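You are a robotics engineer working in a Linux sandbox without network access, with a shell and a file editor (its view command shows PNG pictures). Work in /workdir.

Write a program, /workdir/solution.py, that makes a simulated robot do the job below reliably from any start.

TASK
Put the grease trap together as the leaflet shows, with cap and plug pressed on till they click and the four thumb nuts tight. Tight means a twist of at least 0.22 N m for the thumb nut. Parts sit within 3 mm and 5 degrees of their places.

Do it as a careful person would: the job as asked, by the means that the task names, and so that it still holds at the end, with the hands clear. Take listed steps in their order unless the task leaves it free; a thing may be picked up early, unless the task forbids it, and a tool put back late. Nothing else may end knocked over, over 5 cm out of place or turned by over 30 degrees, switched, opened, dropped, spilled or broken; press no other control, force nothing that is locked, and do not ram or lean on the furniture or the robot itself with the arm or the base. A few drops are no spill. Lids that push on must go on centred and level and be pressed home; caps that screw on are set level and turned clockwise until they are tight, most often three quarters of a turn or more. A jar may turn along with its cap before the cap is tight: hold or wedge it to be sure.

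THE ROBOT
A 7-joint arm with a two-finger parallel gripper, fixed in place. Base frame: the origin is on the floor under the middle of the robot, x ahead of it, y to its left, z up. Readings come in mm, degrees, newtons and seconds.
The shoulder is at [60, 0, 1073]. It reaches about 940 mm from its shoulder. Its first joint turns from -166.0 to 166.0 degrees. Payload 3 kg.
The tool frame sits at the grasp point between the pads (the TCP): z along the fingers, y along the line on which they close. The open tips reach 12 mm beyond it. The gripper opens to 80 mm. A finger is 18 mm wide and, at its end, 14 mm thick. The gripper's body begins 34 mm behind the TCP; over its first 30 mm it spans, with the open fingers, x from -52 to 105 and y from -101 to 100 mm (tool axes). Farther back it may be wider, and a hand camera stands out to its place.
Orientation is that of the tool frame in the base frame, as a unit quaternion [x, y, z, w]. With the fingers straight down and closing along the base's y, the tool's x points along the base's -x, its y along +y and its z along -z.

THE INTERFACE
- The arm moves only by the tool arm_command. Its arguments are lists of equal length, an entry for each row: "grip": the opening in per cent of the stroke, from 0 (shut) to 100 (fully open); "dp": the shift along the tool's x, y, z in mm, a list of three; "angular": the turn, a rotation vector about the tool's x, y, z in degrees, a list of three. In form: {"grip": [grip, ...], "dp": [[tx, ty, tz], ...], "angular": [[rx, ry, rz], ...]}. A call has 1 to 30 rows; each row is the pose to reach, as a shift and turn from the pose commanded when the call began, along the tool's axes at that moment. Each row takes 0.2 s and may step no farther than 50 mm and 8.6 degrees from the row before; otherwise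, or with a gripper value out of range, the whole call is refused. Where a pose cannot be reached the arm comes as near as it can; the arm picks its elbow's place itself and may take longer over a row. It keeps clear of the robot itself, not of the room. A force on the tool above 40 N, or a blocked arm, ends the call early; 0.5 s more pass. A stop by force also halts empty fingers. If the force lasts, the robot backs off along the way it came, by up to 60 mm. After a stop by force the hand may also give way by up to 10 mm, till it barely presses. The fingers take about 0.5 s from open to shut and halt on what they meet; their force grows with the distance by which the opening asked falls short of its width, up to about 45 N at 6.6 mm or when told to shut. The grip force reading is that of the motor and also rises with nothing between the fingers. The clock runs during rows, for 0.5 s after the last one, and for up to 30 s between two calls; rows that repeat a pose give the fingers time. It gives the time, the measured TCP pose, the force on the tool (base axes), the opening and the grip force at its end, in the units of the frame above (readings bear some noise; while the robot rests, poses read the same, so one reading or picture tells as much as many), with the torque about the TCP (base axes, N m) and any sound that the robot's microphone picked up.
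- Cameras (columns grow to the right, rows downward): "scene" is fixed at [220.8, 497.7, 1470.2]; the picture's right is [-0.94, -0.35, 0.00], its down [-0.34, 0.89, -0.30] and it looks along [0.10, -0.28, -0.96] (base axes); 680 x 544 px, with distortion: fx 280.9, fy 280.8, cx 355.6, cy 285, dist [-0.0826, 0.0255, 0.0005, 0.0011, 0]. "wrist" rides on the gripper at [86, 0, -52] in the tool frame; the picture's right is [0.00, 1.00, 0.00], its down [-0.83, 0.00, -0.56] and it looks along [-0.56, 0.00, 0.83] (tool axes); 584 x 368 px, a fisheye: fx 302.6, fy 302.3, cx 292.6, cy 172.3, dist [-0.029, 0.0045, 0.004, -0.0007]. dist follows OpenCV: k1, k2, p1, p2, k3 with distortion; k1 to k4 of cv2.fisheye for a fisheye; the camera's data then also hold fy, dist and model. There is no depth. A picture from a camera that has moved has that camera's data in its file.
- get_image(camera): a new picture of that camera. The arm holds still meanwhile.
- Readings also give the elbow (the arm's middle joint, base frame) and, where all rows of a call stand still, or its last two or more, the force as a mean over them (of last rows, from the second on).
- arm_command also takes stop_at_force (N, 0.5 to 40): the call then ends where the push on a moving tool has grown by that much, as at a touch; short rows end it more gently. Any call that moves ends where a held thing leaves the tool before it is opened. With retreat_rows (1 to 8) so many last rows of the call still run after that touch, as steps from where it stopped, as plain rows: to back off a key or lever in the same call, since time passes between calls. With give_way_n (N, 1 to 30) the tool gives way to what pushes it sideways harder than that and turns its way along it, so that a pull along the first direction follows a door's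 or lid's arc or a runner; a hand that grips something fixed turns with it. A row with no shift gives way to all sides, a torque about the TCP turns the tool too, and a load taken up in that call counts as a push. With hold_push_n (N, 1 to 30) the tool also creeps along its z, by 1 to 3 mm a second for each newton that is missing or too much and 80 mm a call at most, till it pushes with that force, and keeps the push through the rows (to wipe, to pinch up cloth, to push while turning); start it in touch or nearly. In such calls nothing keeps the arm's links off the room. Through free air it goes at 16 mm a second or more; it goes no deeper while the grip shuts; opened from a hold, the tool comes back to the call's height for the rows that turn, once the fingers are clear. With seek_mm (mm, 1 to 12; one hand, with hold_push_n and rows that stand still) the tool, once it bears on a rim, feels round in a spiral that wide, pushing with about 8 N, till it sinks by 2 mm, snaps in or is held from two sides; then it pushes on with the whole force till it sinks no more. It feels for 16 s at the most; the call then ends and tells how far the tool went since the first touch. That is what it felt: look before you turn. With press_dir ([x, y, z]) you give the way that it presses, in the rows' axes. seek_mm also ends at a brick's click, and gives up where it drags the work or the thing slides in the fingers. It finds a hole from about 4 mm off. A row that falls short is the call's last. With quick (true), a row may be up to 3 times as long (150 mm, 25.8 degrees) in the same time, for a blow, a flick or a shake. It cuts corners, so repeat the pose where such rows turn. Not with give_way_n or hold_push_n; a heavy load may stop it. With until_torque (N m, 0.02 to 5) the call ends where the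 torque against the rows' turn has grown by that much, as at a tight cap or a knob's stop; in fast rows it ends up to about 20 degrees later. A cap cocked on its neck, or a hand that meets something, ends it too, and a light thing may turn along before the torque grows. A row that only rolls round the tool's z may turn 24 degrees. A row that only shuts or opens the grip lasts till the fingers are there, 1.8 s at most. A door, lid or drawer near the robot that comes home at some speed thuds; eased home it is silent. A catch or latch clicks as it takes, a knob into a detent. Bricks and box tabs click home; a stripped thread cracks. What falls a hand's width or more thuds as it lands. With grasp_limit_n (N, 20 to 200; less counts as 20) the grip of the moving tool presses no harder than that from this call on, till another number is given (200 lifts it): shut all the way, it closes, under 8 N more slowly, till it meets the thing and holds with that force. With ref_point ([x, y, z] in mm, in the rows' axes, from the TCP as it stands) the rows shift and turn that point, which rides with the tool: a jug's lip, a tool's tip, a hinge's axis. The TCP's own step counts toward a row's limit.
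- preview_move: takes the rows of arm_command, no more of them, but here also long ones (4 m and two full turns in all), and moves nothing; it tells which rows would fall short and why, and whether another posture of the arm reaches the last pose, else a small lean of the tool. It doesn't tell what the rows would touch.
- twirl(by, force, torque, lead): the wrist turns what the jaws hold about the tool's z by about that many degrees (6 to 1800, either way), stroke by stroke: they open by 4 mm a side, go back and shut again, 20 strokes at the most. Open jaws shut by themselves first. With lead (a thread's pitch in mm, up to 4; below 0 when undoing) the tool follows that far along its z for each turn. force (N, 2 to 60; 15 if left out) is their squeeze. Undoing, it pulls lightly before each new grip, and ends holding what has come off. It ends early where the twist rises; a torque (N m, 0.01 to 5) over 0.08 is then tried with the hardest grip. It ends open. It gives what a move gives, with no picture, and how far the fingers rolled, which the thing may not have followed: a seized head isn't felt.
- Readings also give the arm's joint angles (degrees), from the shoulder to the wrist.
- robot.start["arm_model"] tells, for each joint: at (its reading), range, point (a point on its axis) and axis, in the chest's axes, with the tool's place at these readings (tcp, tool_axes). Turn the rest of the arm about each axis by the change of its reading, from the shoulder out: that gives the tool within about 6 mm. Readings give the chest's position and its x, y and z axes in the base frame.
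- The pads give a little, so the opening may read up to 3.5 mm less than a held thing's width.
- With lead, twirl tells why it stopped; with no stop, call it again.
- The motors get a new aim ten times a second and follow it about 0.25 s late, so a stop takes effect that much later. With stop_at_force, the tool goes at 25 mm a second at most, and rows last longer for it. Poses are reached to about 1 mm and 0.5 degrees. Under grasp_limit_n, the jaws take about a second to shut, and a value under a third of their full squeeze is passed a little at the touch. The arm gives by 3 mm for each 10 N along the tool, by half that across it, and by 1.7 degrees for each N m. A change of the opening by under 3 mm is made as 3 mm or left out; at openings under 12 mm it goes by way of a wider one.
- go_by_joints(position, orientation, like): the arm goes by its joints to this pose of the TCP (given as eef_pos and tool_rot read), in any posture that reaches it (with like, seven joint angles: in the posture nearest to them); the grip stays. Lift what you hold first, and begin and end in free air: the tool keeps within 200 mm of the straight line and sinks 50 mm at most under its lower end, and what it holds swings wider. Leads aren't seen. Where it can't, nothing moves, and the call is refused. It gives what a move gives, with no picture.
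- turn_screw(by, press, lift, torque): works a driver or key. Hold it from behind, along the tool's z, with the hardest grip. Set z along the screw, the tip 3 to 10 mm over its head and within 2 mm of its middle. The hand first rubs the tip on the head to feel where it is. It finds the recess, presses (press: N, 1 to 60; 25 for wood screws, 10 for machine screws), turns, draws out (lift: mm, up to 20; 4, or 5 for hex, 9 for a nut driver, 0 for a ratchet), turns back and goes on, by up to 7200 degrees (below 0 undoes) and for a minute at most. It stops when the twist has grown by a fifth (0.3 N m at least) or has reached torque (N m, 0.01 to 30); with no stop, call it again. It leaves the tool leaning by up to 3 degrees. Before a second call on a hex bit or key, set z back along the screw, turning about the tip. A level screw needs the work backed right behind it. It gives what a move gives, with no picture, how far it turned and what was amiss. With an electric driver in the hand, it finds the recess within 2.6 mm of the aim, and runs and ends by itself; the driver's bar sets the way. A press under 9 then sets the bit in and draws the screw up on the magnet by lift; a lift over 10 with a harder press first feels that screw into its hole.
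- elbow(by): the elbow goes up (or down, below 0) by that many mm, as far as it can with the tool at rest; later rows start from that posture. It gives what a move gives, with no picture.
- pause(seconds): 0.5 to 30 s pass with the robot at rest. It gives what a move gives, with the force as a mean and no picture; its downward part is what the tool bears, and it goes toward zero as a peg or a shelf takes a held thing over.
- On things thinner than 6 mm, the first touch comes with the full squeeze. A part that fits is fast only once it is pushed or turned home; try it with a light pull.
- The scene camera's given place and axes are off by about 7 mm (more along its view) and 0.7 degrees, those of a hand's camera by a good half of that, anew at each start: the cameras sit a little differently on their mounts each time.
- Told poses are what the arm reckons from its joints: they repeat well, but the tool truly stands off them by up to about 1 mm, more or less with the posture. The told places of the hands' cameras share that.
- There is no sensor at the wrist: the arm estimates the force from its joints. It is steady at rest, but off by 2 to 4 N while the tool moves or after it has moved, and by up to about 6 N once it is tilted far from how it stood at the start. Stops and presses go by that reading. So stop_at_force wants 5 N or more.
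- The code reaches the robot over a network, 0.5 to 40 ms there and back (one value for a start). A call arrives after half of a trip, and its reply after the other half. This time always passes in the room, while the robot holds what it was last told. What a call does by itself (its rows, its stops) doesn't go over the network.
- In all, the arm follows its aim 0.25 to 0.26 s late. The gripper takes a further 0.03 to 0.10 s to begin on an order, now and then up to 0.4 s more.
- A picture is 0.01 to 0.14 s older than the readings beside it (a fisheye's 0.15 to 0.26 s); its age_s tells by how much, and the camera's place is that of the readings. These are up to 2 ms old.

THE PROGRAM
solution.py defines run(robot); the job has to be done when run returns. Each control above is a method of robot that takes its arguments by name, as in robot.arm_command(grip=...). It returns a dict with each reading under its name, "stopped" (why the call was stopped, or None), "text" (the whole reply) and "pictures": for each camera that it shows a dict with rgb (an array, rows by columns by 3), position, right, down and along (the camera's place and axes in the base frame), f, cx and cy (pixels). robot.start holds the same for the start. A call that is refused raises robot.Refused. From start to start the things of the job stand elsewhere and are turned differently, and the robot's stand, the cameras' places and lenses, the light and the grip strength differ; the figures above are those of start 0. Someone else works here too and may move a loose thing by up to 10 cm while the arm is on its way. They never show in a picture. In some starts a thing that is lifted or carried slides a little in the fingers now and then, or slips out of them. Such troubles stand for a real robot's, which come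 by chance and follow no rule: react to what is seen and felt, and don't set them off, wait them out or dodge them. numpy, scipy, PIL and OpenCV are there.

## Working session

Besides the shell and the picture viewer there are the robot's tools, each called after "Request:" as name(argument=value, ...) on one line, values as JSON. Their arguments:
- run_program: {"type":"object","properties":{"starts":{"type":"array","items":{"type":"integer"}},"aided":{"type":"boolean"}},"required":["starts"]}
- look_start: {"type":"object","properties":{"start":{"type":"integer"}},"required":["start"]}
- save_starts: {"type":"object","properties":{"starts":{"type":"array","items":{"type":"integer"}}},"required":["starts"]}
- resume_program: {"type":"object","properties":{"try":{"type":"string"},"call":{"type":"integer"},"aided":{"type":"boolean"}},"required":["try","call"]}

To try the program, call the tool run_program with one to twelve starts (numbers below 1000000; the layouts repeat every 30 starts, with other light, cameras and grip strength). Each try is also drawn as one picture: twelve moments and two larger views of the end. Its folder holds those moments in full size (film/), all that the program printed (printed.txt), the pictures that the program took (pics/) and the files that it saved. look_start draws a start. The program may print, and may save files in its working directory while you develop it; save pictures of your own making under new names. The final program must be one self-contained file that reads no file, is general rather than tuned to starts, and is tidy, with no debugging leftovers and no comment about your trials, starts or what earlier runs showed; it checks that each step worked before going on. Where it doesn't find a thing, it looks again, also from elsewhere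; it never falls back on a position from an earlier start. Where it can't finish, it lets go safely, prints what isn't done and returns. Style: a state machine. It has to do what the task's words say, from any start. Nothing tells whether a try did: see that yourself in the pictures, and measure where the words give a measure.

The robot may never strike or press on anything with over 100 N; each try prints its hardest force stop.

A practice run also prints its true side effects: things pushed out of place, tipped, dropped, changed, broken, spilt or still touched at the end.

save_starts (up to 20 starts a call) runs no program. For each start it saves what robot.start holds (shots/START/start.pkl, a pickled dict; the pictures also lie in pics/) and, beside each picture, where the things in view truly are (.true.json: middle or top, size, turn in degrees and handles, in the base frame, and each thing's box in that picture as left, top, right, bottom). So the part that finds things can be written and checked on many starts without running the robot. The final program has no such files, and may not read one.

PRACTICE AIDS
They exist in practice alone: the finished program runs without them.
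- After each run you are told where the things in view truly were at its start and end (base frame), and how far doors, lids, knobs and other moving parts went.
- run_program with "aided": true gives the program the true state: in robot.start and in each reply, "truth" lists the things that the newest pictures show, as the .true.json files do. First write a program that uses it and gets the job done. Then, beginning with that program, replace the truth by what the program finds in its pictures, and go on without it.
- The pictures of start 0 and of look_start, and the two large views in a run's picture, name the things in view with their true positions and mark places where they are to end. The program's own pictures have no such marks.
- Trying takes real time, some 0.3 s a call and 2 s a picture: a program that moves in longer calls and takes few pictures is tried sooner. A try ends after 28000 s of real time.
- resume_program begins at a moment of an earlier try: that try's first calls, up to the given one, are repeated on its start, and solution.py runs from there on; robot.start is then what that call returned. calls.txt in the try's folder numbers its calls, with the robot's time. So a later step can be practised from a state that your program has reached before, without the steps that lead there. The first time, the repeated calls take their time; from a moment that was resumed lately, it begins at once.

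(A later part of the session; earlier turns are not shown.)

```bash
cd /workdir && cat src/d_arm.py src/e_plan.py
```

```text
# ---------------------------------------------------------------- the arm

SHOULDER = np.array([60.0, 0.0, 1073.0])
FINGERS_DOWN = np.diag([-1.0, 1.0, -1.0])
UPPER_ARM, FOREARM = 326.6, 392.8
WRIST_BACK, WRIST_SIDE = 207.0, 88.0    # from the TCP to the point where the wrist joints cross
WRIST_NEAR, WRIST_FAR = 215.0, 716.5    # how far from the shoulder that point can be
SPIN_RANGE = (-113.0, 203.0)            # the hand's heading, counted from straight outwards
STROKE = 80.0
SHORT = "out of reach"                  # what a reply says of a row that fell short


def hand_axes(heading, pitch=0.0, roll=0.0):
    """Fingers down, the camera looking towards heading; pitch swings the tips that way, roll to its left."""
    return yawed(heading) @ turn([roll, 0, 0]) @ turn([0, -pitch, 0]) @ FINGERS_DOWN


def azimuth(p):
    return bearing(p - SHOULDER)


def wrist_distance(pose):
    back = pose[0] - WRIST_BACK * pose[1][:, 2] - SHOULDER
    along = back @ pose[1][:, 2]
    return float(np.hypot(along, np.sqrt(max(back @ back - along ** 2, 0.0)) - WRIST_SIDE))


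def to_polar(pose):
    """A pose as azimuth, radius, height, spin and lean, in which a straight line is a good way to go."""
    angle = azimuth(pose[0])
    axes = yawed(-angle) @ pose[1] @ FINGERS_DOWN
    hinge = np.cross(UP, axes[:, 2])
    size = np.linalg.norm(hinge)
    lean = hinge * np.degrees(np.arctan2(size, axes[2, 2])) / max(size, 1e-9)
    spin = wrap(bearing((turn(-lean) @ axes)[:, 0]), -135.0)
    return np.array([angle, apart(pose[0], SHOULDER), pose[0][2], spin, lean[0], lean[1]])


def from_polar(c):
    p = at_height(SHOULDER, c[2]) + yawed(c[0])[:, 0] * c[1]
    return p, yawed(c[0]) @ turn([c[4], c[5], 0.0]) @ yawed(c[3]) @ FINGERS_DOWN


def in_reach(pose):
    return WRIST_NEAR <= wrist_distance(pose) <= WRIST_FAR and SPIN_RANGE[0] <= to_polar(pose)[3] <= SPIN_RANGE[1]


def drawn_in(pose, limit=WRIST_FAR):
    """The pose, brought just as much nearer to the robot as the arm's length asks for."""
    for _ in range(6):
        excess = wrist_distance(pose) - limit
        if excess <= 0:
            break
        pose = shifted(pose, -yawed(azimuth(pose[0]))[:, 0] * (excess + 0.05))
    return pose


def in_steps(way, step, step_angle):
    """Poses along way(0..1), easing in and out, no farther apart than the steps."""
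    for count in range(1, 400):
        share = np.arange(count + 1) / count
        if count > 3:
            share = 0.4 * share + 0.3 * (1 - np.cos(np.pi * share))
        poses = [way(s) for s in share]
        if all(np.linalg.norm(b[0] - a[0]) <= step and angle_between(a, b) <= step_angle for a, b in zip(poses, poses[1:])):
            break
    return poses[1:]


def straight(a, b, step=40.0, step_angle=8.0):
    swing = rotvec(a[1].T @ b[1])
    return in_steps(lambda s: (a[0] + (b[0] - a[0]) * s, a[1] @ turn(swing * s)), step, step_angle)


def round_the_robot(a, b, step=45.0):
    first, last = to_polar(a), to_polar(b)
    return in_steps(lambda s: drawn_in(from_polar(first + (last - first) * s)) if 0 < s < 1 else (b if s else a), step, 8.2)


class Slipped(Exception):
    """What the jaws held has left them."""


class Arm:
    """Sends poses in the base frame as rows, and keeps track of the pose that is commanded."""

    def __init__(self, robot):
        self.robot = robot
        self.sounds = ""             # what the microphone has picked up
        self.gap = STROKE
        self.least_opening = 0.0     # shut jaws that read less have lost what they held
        self.read(robot.start)
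        self.aim = self.pose

    def read(self, reply):
        self.reply = reply
        self.pose = np.array(reply["eef_pos"], float), Rotation.from_quat(reply["tool_rot"]).as_matrix()
        self.twist = reply["wrist_torque"][2]
        self.opening = reply["opening"]
        self.sounds += str(reply.get("heard") or "")
        return reply

    def send(self, poses, **options):
        """Goes through the poses; tells why it didn't get to the last one, or None."""
        poses = straight(self.aim, poses[0], 48.0, 25.0 if options.get("quick") else 8.4) + poses[1:]
        for first in range(0, len(poses), 30):
            rows = poses[first:first + 30]
            origin, axes = self.aim
            reply = self.read(self.robot.arm_command(
                grip=[100.0 * self.gap / STROKE] * len(rows),
                dp=[(axes.T @ (p - origin)).tolist() for p, _ in rows],
                angular=[rotvec(axes.T @ r).tolist() for _, r in rows], **options))
            stopped = reply["stopped"] or (SHORT if SHORT in reply["text"] else None)
            self.aim = self.pose if stopped or "hold_push_n" in options else rows[-1]
            if self.least_opening and not self.gap and (self.opening < self.least_opening or "left the tool" in str(stopped)):
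                raise Slipped
            if stopped:
                return stopped
        return None

    def straighten(self, height):
        """Brings an elbow that has wandered off to a side back over the arm's line, at a height; tells if it did."""
        joints = self.reply["joint angles"]
        if abs(joints[2]) < 20:
            return False
        self.line(drawn_in(shifted(self.aim, UP * max(height - self.aim[0][2], 0.0))))
        angle, _, _, spin, _, _ = to_polar(self.aim)
        like = [angle, joints[1] * np.cos(np.radians(joints[2])), 0.0, joints[3], 0.0, joints[5], -spin]
        try:
            self.read(self.robot.go_by_joints(position=self.aim[0].tolist(), like=like,
                                              orientation=Rotation.from_matrix(self.aim[1]).as_quat().tolist()))
        except self.robot.Refused:
            self.aim = self.pose
        return True

    def line(self, pose, step=40.0, **options):
        return self.send(straight(self.aim, pose, step), **options)

    def along(self, poses, step, **options):
        """Goes through the poses in rows no longer than the step."""
        rows = []
        for a, b in zip([self.aim] + poses, poses):
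            swing = rotvec(a[1].T @ b[1])
            count = int(max(np.linalg.norm(b[0] - a[0]) / step, np.linalg.norm(swing) / 8.0)) + 1
            rows += [(a[0] + (b[0] - a[0]) * k / count, a[1] @ turn(swing * k / count)) for k in range(1, count + 1)]
        return self.send(rows + rows[-1:], **options)

    def grip(self, gap):
        self.gap = gap
        self.send([self.aim])

    def travel(self, pose, height, step=45.0):
        """Up to the height, round the robot, and down to the pose."""
        lift = drawn_in(shifted(self.aim, UP * max(height - self.aim[0][2], 0.0)))
        above = drawn_in(shifted(pose, UP * max(height - pose[0][2], 0.0)))
        poses = []
        for a, b, way in ((self.aim, lift, straight), (lift, above, round_the_robot), (above, pose, straight)):
            if np.linalg.norm(a[0] - b[0]) > 0.2 or not np.allclose(a[1], b[1], atol=2e-3):
                poses += way(a, b, step)
        return self.send(poses + [pose] * 2)

# ---------------------------------------------------------------- the leaflet


@dataclass(eq=False)
class Step:
    kind: Kind
    seat: tuple              # where the part's foot belongs, in the trap's frame
    yaw: float = 0.0
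    early: float = 0.0       # how far over its seat the part may stand before it is pressed or screwed home
    lean: float = 0.0        # how far it may be tilted on its way in
    tows: object = None      # the washer, if the pipe only serves to tow one
    thread: object = None    # how far the nut has been run down, if the step is to tighten it

    @property
    def hover(self):
        """How far over its seat the part is clear of the whole trap."""
        return STUD_Z + 19 - self.seat[2]

    def target(self, trap, yaw=0.0):
        return compose(trap, (np.array(self.seat, float), yawed(self.yaw + yaw)))


def leaflet(trap):
    """The steps in their order. The studs go crosswise, the farthest first, while there is most choice of parts."""
    studs = np.array(sorted(STUDS, key=lambda stud: -apart(carry(trap, (*stud, 0)), SHOULDER)))[[0, 3, 1, 2]]
    return [Step(SCREEN, (-46.3, 0, FLOOR_Z), 90), Step(WEIR, (6.2, 0, FLOOR_Z), 90), Step(SCUM, (57.8, 0, FLOOR_Z), 90),
            Step(BASKET, (-92.7, 0, LEDGE_Z), 90, lean=6.0), Step(PIPE, (SOCKET[0], 0, FLOOR_Z), early=20.0),
            Step(CAP, (SOCKET[0], 0, 117.5), early=3.0), Step(LID, (0, 0, LID_Z)), Step(PLUG, (PLUG_X, 0, 151.3), early=1.2),
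            *[Step(WASHER, (*stud, 157.0)) for stud in studs], *[Step(NUT, (*stud, 166.0), early=7.3) for stud in studs]]


# ---------------------------------------------------------------- where the loose things are


SURE = 0.35                  # the belief at which a thing counts as found


@dataclass(eq=False)
class Thing:
    kind: Kind
    pose: tuple
    belief: float = 0.0      # grows with each sighting, fades when it should have been seen
    distance: float = 1e4    # from the camera when its pose was measured
    visits: int = 0
    failed: list = field(default_factory=list)    # the hand's poses in grasps that came to nothing

    @property
    def middle(self):
        return middle_of(self.kind, self.pose)

    @property
    def fallen(self):
        return tilt(self.pose) > FALLEN

    @property
    def level(self):
        """The height of what it rests on."""
        return (ON_LID if self.middle[2] > ON_LID else TABLE) if self.fallen else self.pose[0][2]

    def covers(self, points, margin=1.0):
        return np.all(np.abs(carry(inverse(self.pose), points)[..., :2]) < self.kind.extent[1, :2] + margin, axis=-1)

    def confirm(self, views, astray):
        """Measures its pose in pictures from several sides, upright unless it is astray; False if they don't show it."""
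        kind = self.kind
        fit = fit_part(kind, views, standing(*self.middle[:2], z=self.level) if self.fallen else self.pose, 6.0)
        if astray and kind.tilts and fit.support < 0.85:
            leaning = fit_part(kind, views, fit.pose, 3.0, 4.0, 12.0, (7, 5, 4, 2.5))
            lying = fit_fallen(kind, views, self.middle, bearing(self.pose[1][:, 2]), self.level)
            fit = leaning if leaning.support > max(fit.support + 0.15, 0.75) else fit
            fit = lying if tilt(lying.pose) > 45 and lying.support > max(fit.support + 0.08, 0.6) else fit
        if astray and kind.period and (fit.support < 0.7 or tilt(self.pose) > 0.1):
            leaning = fit_askew(kind, views, self.pose)
            fit = leaning if tilt(leaning.pose) < FALLEN and leaning.support > fit.support + 0.05 else fit
        self.visits += 1
        if fit.support < 0.5 or fit.shown < 0.3:
            self.belief *= 0.2
            return False
        self.pose, self.belief, self.distance = fit.pose, 1.5, 400.0
        return True


@dataclass
class Bench:
    trap: tuple = None
    things: list = field(default_factory=list)
    done: list = field(default_factory=list)      # the steps whose parts are fitted
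    astray: set = field(default_factory=set)      # the kinds that may have fallen over, or onto the lid
    vacant: list = field(default_factory=list)    # things as they stood before they were taken

    def wanted(self, kind):
        return kind.count - sum(step.kind is kind for step in self.done)

    def ranked(self, kind):
        return sorted((thing for thing in self.things if thing.kind is kind), key=lambda thing: -thing.belief)

    def found(self, kind):
        return [thing for thing in self.ranked(kind)[:self.wanted(kind)] if thing.belief > SURE]

    def assembly(self):
        return np.vstack([carry(self.trap, TRAP.body), *(carry(step.target(self.trap), step.kind.body) for step in self.done)])

    def obstacles(self, but=None):
        """Points on all that is in the way, or in the way of taking this thing."""
        loose = [carry(thing.pose, thing.kind.body) for kind in PARTS for thing in self.found(kind) if thing is not but]
        rack = [carry(thing.pose, RACK) for thing in self.vacant + self.things if thing.kind in PLATES and thing.belief > SURE]
        points = np.vstack([self.assembly(), *loose, *([] if but and but.kind in PLATES else rack)])
        return points[(points[:, 2] > but.level + 1) & ~but.covers(points)] if but in self.things else points

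    def hides(self, eye, point):
        """Whether the trap stands between the eye and a point on the bench."""
        heights = np.linspace(point[2], max(ON_LID, point[2]), 8)[:, None]
        sight = carry(inverse(self.trap), point + (eye - point) * (heights - point[2]) / (eye[2] - point[2]))
        return bool(np.all(np.abs(sight[1:, :2]) < (RIM_X + 10, RIM_Y + 10), axis=1).any()
                    or not self.wanted(LID) and np.all(np.abs(sight[-1, :2]) < (LID_X + 10, LID_Y + 10)))

    def in_sight(self, view, thing):
        top = thing.middle + UP * thing.kind.height / 2
        way, length = unit(top - view.eye), np.linalg.norm(top - view.eye)
        if way[2] > -0.6 or not view.shows(view.project(carry(thing.pose, thing.kind.body))).all():
            return False
        offset = self.obstacles(thing) - view.eye
        return not np.any((offset @ way < length) & (np.linalg.norm(np.cross(offset, way), axis=1) < 20))

    def possible(self, thing):
        """Whether a loose thing can be where it seems to be."""
        offset = np.abs(carry(inverse(self.trap), thing.middle)[:2])
        if thing.level > ON_LID - 5:
            seats = [step.target(self.trap)[0] for step in self.done if step.kind is thing.kind]
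            return np.all(offset < (LID_X, LID_Y)) and all(apart(seat, thing.middle) > 15 for seat in seats)
        hosts = [host for kind in (LID, BASKET) for host in self.found(kind) if host is not thing]
        if thing.kind not in PLATES and any(place.covers(thing.middle, 20) for place in self.vacant if place.kind in PLATES):
            return False
        return np.any(offset > (RIM_X, RIM_Y)) and not any(host.belief > 1 and host.covers(thing.middle) for host in hosts)

    def note(self, view):
        """Takes in what a picture shows of the parts that are still wanted."""
        for kind in filter(self.wanted, PARTS):
            astray, seen = kind in self.astray, []
            levels = [kind.foot] + [ON_LID] * (astray and not self.wanted(LID))
            for pose, score in [sighting for z in levels for sighting in sightings(kind, view, z, fallen=astray)]:
                new = Thing(kind, pose)
                same = [t for t in self.ranked(kind) if np.linalg.norm(t.middle - new.middle) < max(14, kind.size / 3)]
                thing = same[0] if same else new
                self.things += [] if same else [thing]
                thing.belief = min(thing.belief + score - 0.25, 1.5)
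                distance = np.linalg.norm(pose[0] - view.eye) / score
                if distance < 1.3 * thing.distance:
                    thing.pose, thing.distance = pose, distance
                seen.append(thing)
< truncated lines 313-422 >
....pose, UP * (kind.waist if thing.fallen else kind.hold)) + yawed(heading)[:, 0] * self.offset
        dip = 12 * np.cos(lean).prod() + np.abs(np.sin(lean)) @ [9.0, (kind.width + JAW_PLAY) / 2 + 15]
        return (at_height(aim, max(aim[2], thing.level + (2.0 if thing.fallen else kind.floor) + dip)),
                hand_axes(heading, self.pitch, 0.0 if aligned else self.roll))

    def held(self):
        """The thing's pose in the tool's frame. The jaws take out a lean; a round thing counts as turned like the hand."""
        pose, kind = self.thing.pose, self.thing.kind
        if not self.thing.fallen:
            length = pose[1][:, 0] if kind.period else yawed(self.turn)[:, 0]
            across = unit(np.cross(UP, length))
            axes = np.column_stack([length, across, np.cross(length, across)])
            pose = carry(pose, UP * kind.hold) - axes[:, 2] * kind.hold, axes
        return compose(inverse(self.pose(aligned=True)), pose)

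    def way_out(self, low=0.0, high=None):
        """The hand's poses from one height over the grasp to another, by default till all is cleared."""
        place, axes = self.pose()
        high = max(OVER_ALL - self.thing.level, HOVER) if high is None else high
        drift = self.slant * (axes[:, 2] / axes[2, 2] - UP) + self.swerve * at_height(axes[:, 1], 0.0)
        return [drawn_in((place + UP * rise + drift * max(rise - 10, 0.0), axes))
                for rise in np.linspace(low, high, int((high - low) / 18) + 2)]

    def room(self, way, points):
        return clearance(way, self.thing.kind.width + JAW_PLAY, points, self.thing.kind, self.held(), self.thing.level)

    def righting(self):
        """The tilt that is left when the hand's pitch has brought the thing nearest to upright, and that pitch."""
        axis = yawed(-self.turn) @ self.thing.pose[1][:, 2]
        upright = self.pitch + np.degrees(np.arctan2(axis[0], axis[2]))
        pitches = range(-56, 47, 2) if self.thing.kind is PIPE else range(-46, 27, 2)
        return min((abs(wrap(upright - pitch)), pitch) for pitch in pitches)


def hand_at(step, trap, held, yaw, over=0.0):
    """The hand's pose when the part is so far over its seat, tilted no more than the arm's length asks for."""
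    place, axes = shifted(step.target(trap, yaw), UP * over)
    for lean in np.arange(0.0, step.lean + 0.1, 0.5):
        pose = compose((place, turn(-lean * yawed(azimuth(place))[:, 1]) @ axes), inverse(held))
        if wrist_distance(pose) < WRIST_FAR - 3:
            break
    return pose


def longest_run(flags):
    best, first = (0, 0), 0
    for k, flag in enumerate(flags):
        first = first if flag else k + 1
        best = max(best, (first, k + 1), key=lambda run: run[1] - run[0])
    return best


def plan_placing(step, bench, held, earlier=None):
    """The cost of setting a part that is held like this, and the turns about its seat to use, the first one first."""
    kind, seat, points = step.kind, step.target(bench.trap), bench.assembly()
    points = points[points[:, 2] > seat[0][2] + 1]
    yaws = np.arange(0, 360, kind.period) if kind.period else azimuth(seat[0]) + SPINS[::-1] - bearing(seat[1][:, 0])
    costs = np.zeros(len(yaws))
    for k, yaw in enumerate(yaws):
        way = [hand_at(step, bench.trap, held, yaw, step.early + over) for over in (0, 15, 30)]
        cost = max(strain(way[0]), strain(hand_at(step, bench.trap, held, yaw, step.hover)))
        costs[k] = cost + crowding(clearance(way, kind.width + JAW_PLAY, points)) if cost < HOPELESS else cost
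    if kind is not NUT:
        best = np.argmin(costs + (0.0 if earlier is None else 0.1 * np.abs(wrap(yaws - earlier))))
        return costs[best], yaws[[best]]
    first, last = longest_run(costs < 40)
    return (np.mean(costs[first:last]) + 300 / (last - first), yaws[first:last]) if last - first > 10 else (HOPELESS, yaws)


def turns_for(thing):
    """The headings of the hand that a thing's shape leaves open."""
    if thing.kind.period:
        return 0.0, 180.0
    if thing.fallen and tilt(thing.pose) < 150:
        return bearing(thing.pose[1][:, 2]) + np.array([0.0, 180.0])
    return azimuth(thing.pose[0]) + np.arange(-100, 201, 10)


def best_grasp(bench, things, leans, further_cost):
    """The cheapest of the grasps with these leans, (cost, pitch, roll, offset), and a clear way; or None."""
    least, best = HOPELESS, None
    obstacles = {thing: bench.obstacles(thing) for thing in things}
    for lean_cost, *lean in sorted(leans):
        for thing in things if lean_cost < least else []:
            for cost, turn_ in sorted((lean_cost + strain(Grasp(thing, t, *lean).pose()), t) for t in turns_for(thing)):
                grasp = Grasp(thing, turn_, *lean)
                if cost >= least:
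                    break
                cost += further_cost(grasp) + 10 * max(1.0 - thing.belief, 0.0)
                cost += 25 * sum(angle_between(grasp.pose(), pose) < 15 for pose in thing.failed)
                bound = cost + crowding(grasp.room([grasp.pose()], obstacles[thing])) if cost < least else cost
                for slant, swerve in [(s, w) for w in (0, 0.3, -0.3) for s in ((0, 1) if any(lean[:2]) else (0,))]:
                    grasp = Grasp(thing, turn_, *lean, slant, swerve)
                    way = grasp.way_out() if bound < least - 0.5 else []
                    if way and all(wrist_distance(pose) >= WRIST_NEAR for pose in way):
                        total = cost + crowding(grasp.room(way, obstacles[thing])) + 10 * abs(swerve)
                        least, best = (total, grasp) if total < least else (least, best)
    return best


def plan_grasp(step, bench, things):
    """The best way to take one of these things so that it can be set in its place, if need be by way of the bench."""
    kind, known = step.kind, {}
    if things[0].fallen:
        return plan_righting(bench, things[0])

    def placing_cost(grasp):
        key = grasp.pitch, grasp.roll, grasp.offset, grasp.turn if kind.period else 0
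        if key not in known:
            own_room = box_distance(hand_boxes(0)[:2], inverse(grasp.held()), kind.body)
            height = grasp.pose()[0][2] - grasp.thing.level
            overlap = kind.height + 12 - height - kind.width / 2 * abs(np.sin(np.radians(grasp.roll)))
            askew = grasp.roll and not kind.period
            cost = HOPELESS if askew else plan_placing(step, bench, grasp.held())[0]
            aside = not kind.period and cost > DETOUR
            known[key] = crowding(own_room) + (HOPELESS if grasp.roll and overlap < 5 else DETOUR if aside else cost), aside
        return known[key]

    offsets = np.linspace(-kind.leeway, kind.leeway, 7) if kind.leeway else [0.0]
    leans = [(0.5 * abs(p) + 1.5 * abs(r) + 6 * abs(o) / max(kind.leeway, 1), p, r, o)
             for p in range(-44, 45 if step.tows else 29, 4) for r in range(-18, 19, 3) for o in offsets]
    best = best_grasp(bench, [t for t in things if not t.fallen], leans, lambda grasp: placing_cost(grasp)[0])
    return best and replace(best, aside=placing_cost(best)[1])


def plan_righting(bench, thing):
    """The grasp across a fallen part that lets the hand turn it farthest towards upright."""
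    ends = [thing]
    if thing.kind is PIPE:
        ends.append(replace(thing, pose=compose(thing.pose, (UP * PIPE.height, turn([0, 180, 0])))))
    leans = [(0.1 * abs(p) + 1.5 * abs(r), p, r, 0.0) for p in range(-46, 27, 4) for r in (0, -6, 6)]
    best = best_grasp(bench, ends, leans, lambda grasp: grasp.righting()[0] + 0.1 * abs(grasp.righting()[1]))
    return best and replace(best, aside=True)


def narrowness(place, points):
    """A cost for using a place that has come free; those of the large parts lie well within the bench."""
    point = place.pose[0]
    return (crowding(min(np.hypot(*(points - point).T[:2]).min() / 10, ROOMY)) + 6.0 * (place.kind.size < 50)
            + strain((point + UP * 15, hand_axes(azimuth(point)))) / 10)


def plan_set_down(bench, grasp):
    """Where to put down what is held: a round part on the roomiest place that has come free, others where they were."""
    kind, points = grasp.thing.kind, bench.obstacles()
    if kind.period:
        return grasp
    costs = {Thing(kind, standing(*place.pose[0][:2]), 1.0): narrowness(place, points)
             for place in bench.vacant if place.kind not in PLATES}
    pitch = grasp.righting()[1] if grasp.thing.fallen else grasp.pitch
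    return best_grasp(bench, list(costs), [(0.0, pitch, 0.0, 0.0)], lambda other: costs[other.thing]) or grasp


def awkwardness(bench, washer):
    """A cost for taking this washer once the lid is on."""
    later = replace(bench, done=leaflet(bench.trap)[:-2 * len(STUDS)], things=bench.things + [washer])
    grasp = best_grasp(later, [washer], [(0.1 * abs(p), p, 0.0, 0.0) for p in (0, 8, 16)], lambda grasp: 0.0)
    return crowding(grasp.room(grasp.way_out(), later.obstacles(washer))) + 0.1 * abs(grasp.pitch) if grasp else HOPELESS


def plan_towing(bench, washer, hand, held):
    """The hand's poses while the pipe draws a washer, in a line or a bow, to a place where it will be easy to take."""
    (start, axes), points = compose(hand, held), bench.obstacles(washer)
    least, best = HOPELESS, [hand]
    for length in range(40, 270, 20):
        for shift in [yawed(azimuth(start) + way)[:, 0] * length for way in range(90, 271, 6)]:
            options = []
            for spin, bow in [(s, b) for s in (0, 20, -20) for b in (0, 0.2, -0.2)]:
                poses = [compose((start + shift * share + np.cross(UP, shift) * bow * np.sin(np.pi * share),
                                  yawed(spin * share) @ axes), inverse(held)) for share in np.linspace(0, 1, length // 15 + 1)]
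                cost = length / 40 + 5 * abs(bow) + max(map(strain, poses))
                room = clearance(poses[::-1], PIPE.width, points, PIPE, held) if cost < least else 0.0
                options.append((cost + crowding(room), poses))
            cost, poses = min(options, key=lambda option: option[0])
            if cost < min(least, 25):
                cost += awkwardness(bench, Thing(WASHER, standing(*(start + shift)[:2]), 1.5))
                least, best = (cost, poses) if cost < least else (least, best)
    return best


def plan_press(step, bench, gap):
    """The hand's pose when its finger tips rest on the part and that is home."""
    top = step.target(bench.trap)[0] + UP * step.kind.height
    points = bench.assembly()
    options = []
    for pitch in (0.0, 4.0, 8.0, 12.0):
        for spin in SPINS[::2]:
            axes = hand_axes(azimuth(top) + spin, pitch)
            pose = top - 12 * axes[:, 2] + UP * 9 * np.sin(np.radians(pitch)), axes
            options.append((pitch + strain(pose) + crowding(clearance([pose], gap, points)), pose))
    return min(options, key=lambda option: option[0])[1]


# ---------------------------------------------------------------- screwing a nut down

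THREAD_PITCH = 1.25
LOOSE_RUN, SNUG_RUN = 1750.0, 2130.0    # degrees turned when a nut is well over its washer, and just on it
FULL_RUN = 2450.0            # by then it has to be down
TIGHT = 0.42                 # N m; well over the 0.22 asked for, as the torque is only estimated


class Thread:
    """Turns a held nut down its stud in strokes, between the first and the last of the given angles."""

    def __init__(self, arm, held, angles, seat_height):
        self.arm, self.held, self.seat_height = arm, held, seat_height
        self.first, self.last = angles[0], angles[-1]
        self.foot, self.angle = at_height(compose(arm.pose, held)[0], seat_height + 6.8), self.first
        self.turned, self.tight = 0.0, False
        self.idle = [arm.twist]      # torque readings while the nut runs freely

    def hand(self, angle):
        """The hand's pose at an angle about the stud; with the jaws shut it follows the thread."""
        fall = 0.0 if self.arm.gap else (self.angle - angle) * THREAD_PITCH / 360
        return compose((at_height(self.foot, max(self.foot[2] - fall, self.seat_height)), yawed(angle)), inverse(self.held))

    def swing(self, angle, step, **options):
        angles = np.linspace(self.angle, angle, int(np.ceil(abs(angle - self.angle) / step)) + 1)[1:]
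        stopped = self.arm.send([self.hand(a) for a in (*angles, angle)], quick=step > 8, **options)
        if stopped:
            angle += wrap(bearing(compose(self.arm.pose, self.held)[1][:, 0]) - angle, -60.0 if angle < self.angle else -300.0)
        self.turned += 0.0 if self.arm.gap else self.angle - angle
        self.foot, self.angle = compose(self.hand(angle), self.held)[0], angle
        return stopped

    def regrip(self, angle):
        self.arm.grip(NUT.width + JAW_PLAY)
        self.swing(angle, 22.0)
        self.arm.grip(0.0)

    def load(self):
        return self.arm.twist - np.median(self.idle)

    def stroke(self, most, step, torque):
        """Turns on by so much at most; tells whether the torque has stopped it."""
        if self.angle - self.last < 10:
            self.regrip(self.first)
        return bool(self.swing(max(self.angle - most, self.last), step, until_torque=torque))

    def run_down(self, total):
        """Turns the nut till it has gone round by so much; False if it hasn't taken the thread, or jams on it."""
        while self.turned < total - 10:
            if self.stroke(total - self.turned, 15.0 if self.turned else 8.0, 0.6):
                if self.proves_tight():
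                    return self.turned > LOOSE_RUN - 400
            else:
                self.idle.append(self.arm.twist)
            if compose(self.arm.pose, self.held)[0][2] > self.seat_height + 9.4:
                return False
        return True

    def turn_on(self):
        """One round's share: brings a loose nut down on its washer, or turns a snug one tight."""
        if self.turned < SNUG_RUN - 10:
            return self.run_down(SNUG_RUN)
        while not self.tight and self.turned < FULL_RUN + 700:
            felt = self.stroke(140.0, 5.0, 0.5) or self.load() > 0.2 or self.turned > FULL_RUN
            self.tight = felt and self.proves_tight()
        return self.tight

    def proves_tight(self):
        """Turns on in small steps till the torque is surely high enough, or the pads slip on a tight nut."""
        loads = []
        while len(loads) < 24:
            if self.angle - self.last < (3 if loads else 30):
                self.regrip(self.first)
            self.swing(self.angle - 3, 3.0)
            loads.append(self.load())
            if len(loads) >= 3 and np.mean(loads[-3:]) > TIGHT:
                return True
            if len(loads) == 5 and np.mean(loads) < 0.1:
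                return False
        return np.convolve(loads, np.full(6, 1 / 6), "valid").max() > 0.33

    def undo(self):
        while self.turned > 1:
            if self.first - self.angle < 10:
                self.regrip(self.last)
            self.swing(self.first, 8.0)
```

```bash
cd /workdir && sed -n 145,265p src/e_plan.py
```

```text
                thing = same[0] if same else new
                self.things += [] if same else [thing]
                thing.belief = min(thing.belief + score - 0.25, 1.5)
                distance = np.linalg.norm(pose[0] - view.eye) / score
                if distance < 1.3 * thing.distance:
                    thing.pose, thing.distance = pose, distance
                seen.append(thing)
            for thing in self.ranked(kind):
                if thing not in seen and self.in_sight(view, thing):
                    thing.belief = 0.5 * thing.belief - 0.05
        self.things = [thing for thing in self.things if thing.belief > 0 and self.possible(thing)]

    def taken(self, thing):
        self.things = [other for other in self.things if np.linalg.norm(other.middle - thing.middle) > 20]
        if thing.level == thing.kind.foot and not thing.fallen:
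            self.vacant.append(replace(thing))


# ---------------------------------------------------------------- planning grasps

ROOMY = 12.0                 # clearance beyond which more is no better
OVER_ALL = TABLE + 205.0     # nothing of the job reaches this high
HOVER = 50.0                 # over a grasp, for the last look
HOPELESS, DETOUR = 300.0, 40.0    # costs: of what can't be done, and of setting a part down on the way
SPINS = np.arange(-95.0, 190.0, 5.0)
JAW_PLAY = 12.0              # how much wider than a part the jaws open for it


def hand_boxes(gap):
    """The gripper, the way that its jaws shut and its camera as boxes (low corner, high corner) in the tool's frame."""
    boxes = [((-26, -103, -126), (26, 103, -34)), ((-52, -19, -98), (105, 19, -39)), ((-33, -35, -110), (33, 35, -45)),
             ((-45, -45, -200), (45, 45, -105)), ((-26, -92, -150), (26, 0, -126))]
    inner = max(gap - JAW_PLAY, 0.0) / 2
    for thick, back, front in ((15, -4, 12), (21, -20, -4), (27, -34, -20)):
        boxes += [((-10, inner, back), (10, gap / 2 + thick, front)), ((-10, -gap / 2 - thick, back), (10, -inner, front))]
    return np.array(boxes, float)


BODY_CORNERS = np.vstack([corners(*box) for box in hand_boxes(0)[:2]])


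def box_distance(boxes, pose, points):
    """How far the nearest point is from boxes that stand at a pose; below zero if it is inside."""
    local = carry(inverse(pose), points).T
    beyond = np.abs(local[:, None] - boxes.mean(1).T[..., None]) - np.ptp(boxes, axis=1).T[..., None] / 2
    deepest = beyond.max(0).min(initial=ROOMY)
    return deepest if deepest < 0 else np.sqrt((np.maximum(beyond, 0) ** 2).sum(0).min(initial=ROOMY ** 2))


def forearm_distance(pose, points):
    """How far the nearest point is from the wrist and the forearm, which stands out to its left."""
    down = pose[1][:, 2]
    back = pose[0] - WRIST_BACK * down
    left = unit(np.cross(down, SHOULDER - back))
    inward = np.cross(left, down)
    wrist = back + WRIST_SIDE * inward
    span = np.linalg.norm(SHOULDER - wrist)
    rise = np.degrees(np.arccos(min((FOREARM ** 2 + span ** 2 - UPPER_ARM ** 2) / (2 * FOREARM * span), 1.0))) + 10
    forearm = turn(left * rise) @ unit(SHOULDER - wrist)
    offset = points[points[:, 2] > min(back[2], wrist[2]) - 110] - wrist
    beside, least = offset @ left, ROOMY
    flat = offset - beside[:, None] * left
    for way, length, right_end, left_end in ((forearm, 200, 20, 138), (-inward, WRIST_SIDE, -56, 56)):
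        radial = np.linalg.norm(flat - np.clip(flat @ way, 0, length)[:, None] * way, axis=1) - 54
        beyond = np.array([radial, np.maximum(right_end - beside, beside - left_end)])
        least = np.where(beyond.max(0) < 0, beyond.max(0), np.hypot(*np.maximum(beyond, 0))).min(initial=least)
    tube = offset - np.clip(offset @ forearm, 120, 380)[:, None] * forearm
    return min(least, np.linalg.norm(tube, axis=1).min(initial=1e3) - 60)


def clearance(poses, gap, points, kind=None, held=None, floor=TABLE):
    """The least distance between the points and the hand, the wrist and what is held, over these poses."""
    boxes = hand_boxes(gap)
    least = min(ROOMY, carry(poses[0], BODY_CORNERS)[:, 2].min() - floor)
    spread = np.hypot(*(points - poses[0][0]).T[:2])
    for pose in poses:
        drift = apart(pose[0], poses[0][0])
        if held:
            part = compose(pose, held)
            near = points[(spread < drift + kind.size + 70) & (points[:, 2] > part[0][2] - 40)]
            least = min(least, box_distance(kind.extent[None], part, near))
        near = points[(spread < drift + 190) & (points[:, 2] > pose[0][2] - 30)]
        least = min(least, box_distance(boxes, pose, near))
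        least = min(least, forearm_distance(pose, points))
        if least < -8:
            break
    return least


def crowding(room):
    return (ROOMY - room) ** 2 / 8 + (60.0 if room < 1.5 else 0.0)


def strain(pose):
    """A cost for standing at the end of the arm's reach or of the wrist's turn."""
    if not in_reach(pose):
        return HOPELESS
    spin = to_polar(pose)[3]
    return 0.3 * max(wrist_distance(pose) - 700, 0.0) + 0.01 * abs(spin - 10) + 0.5 * max(abs(spin - 45) - 145, 0.0)


@dataclass
class Grasp:
    thing: Thing
    turn: float              # the hand's heading, counted from the thing's x if it has one
    pitch: float = 0.0
    roll: float = 0.0
    offset: float = 0.0
    slant: float = 0.0       # 0 if the way in and out is upright, 1 if it runs along the fingers
    swerve: float = 0.0      # how much that way leads to the hand's left
    aside: bool = False      # the thing has to be set down and taken again before it can be fitted

    def pose(self, aligned=False):
        """The hand's pose; aligned leaves out the roll, which the thing follows once it is gripped."""
        thing, kind, lean = self.thing, self.thing.kind, np.radians([self.pitch, self.roll])
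        heading = self.turn + (bearing(thing.pose[1][:, 0]) if kind.period else 0.0)
        aim = carry(thing.pose, UP * (kind.waist if thing.fallen else kind.hold)) + yawed(heading)[:, 0] * self.offset
        dip = 12 * np.cos(lean).prod() + np.abs(np.sin(lean)) @ [9.0, (kind.width + JAW_PLAY) / 2 + 15]
        return (at_height(aim, max(aim[2], thing.level + (2.0 if thing.fallen else kind.floor) + dip)),
                hand_axes(heading, self.pitch, 0.0 if aligned else self.roll))
```

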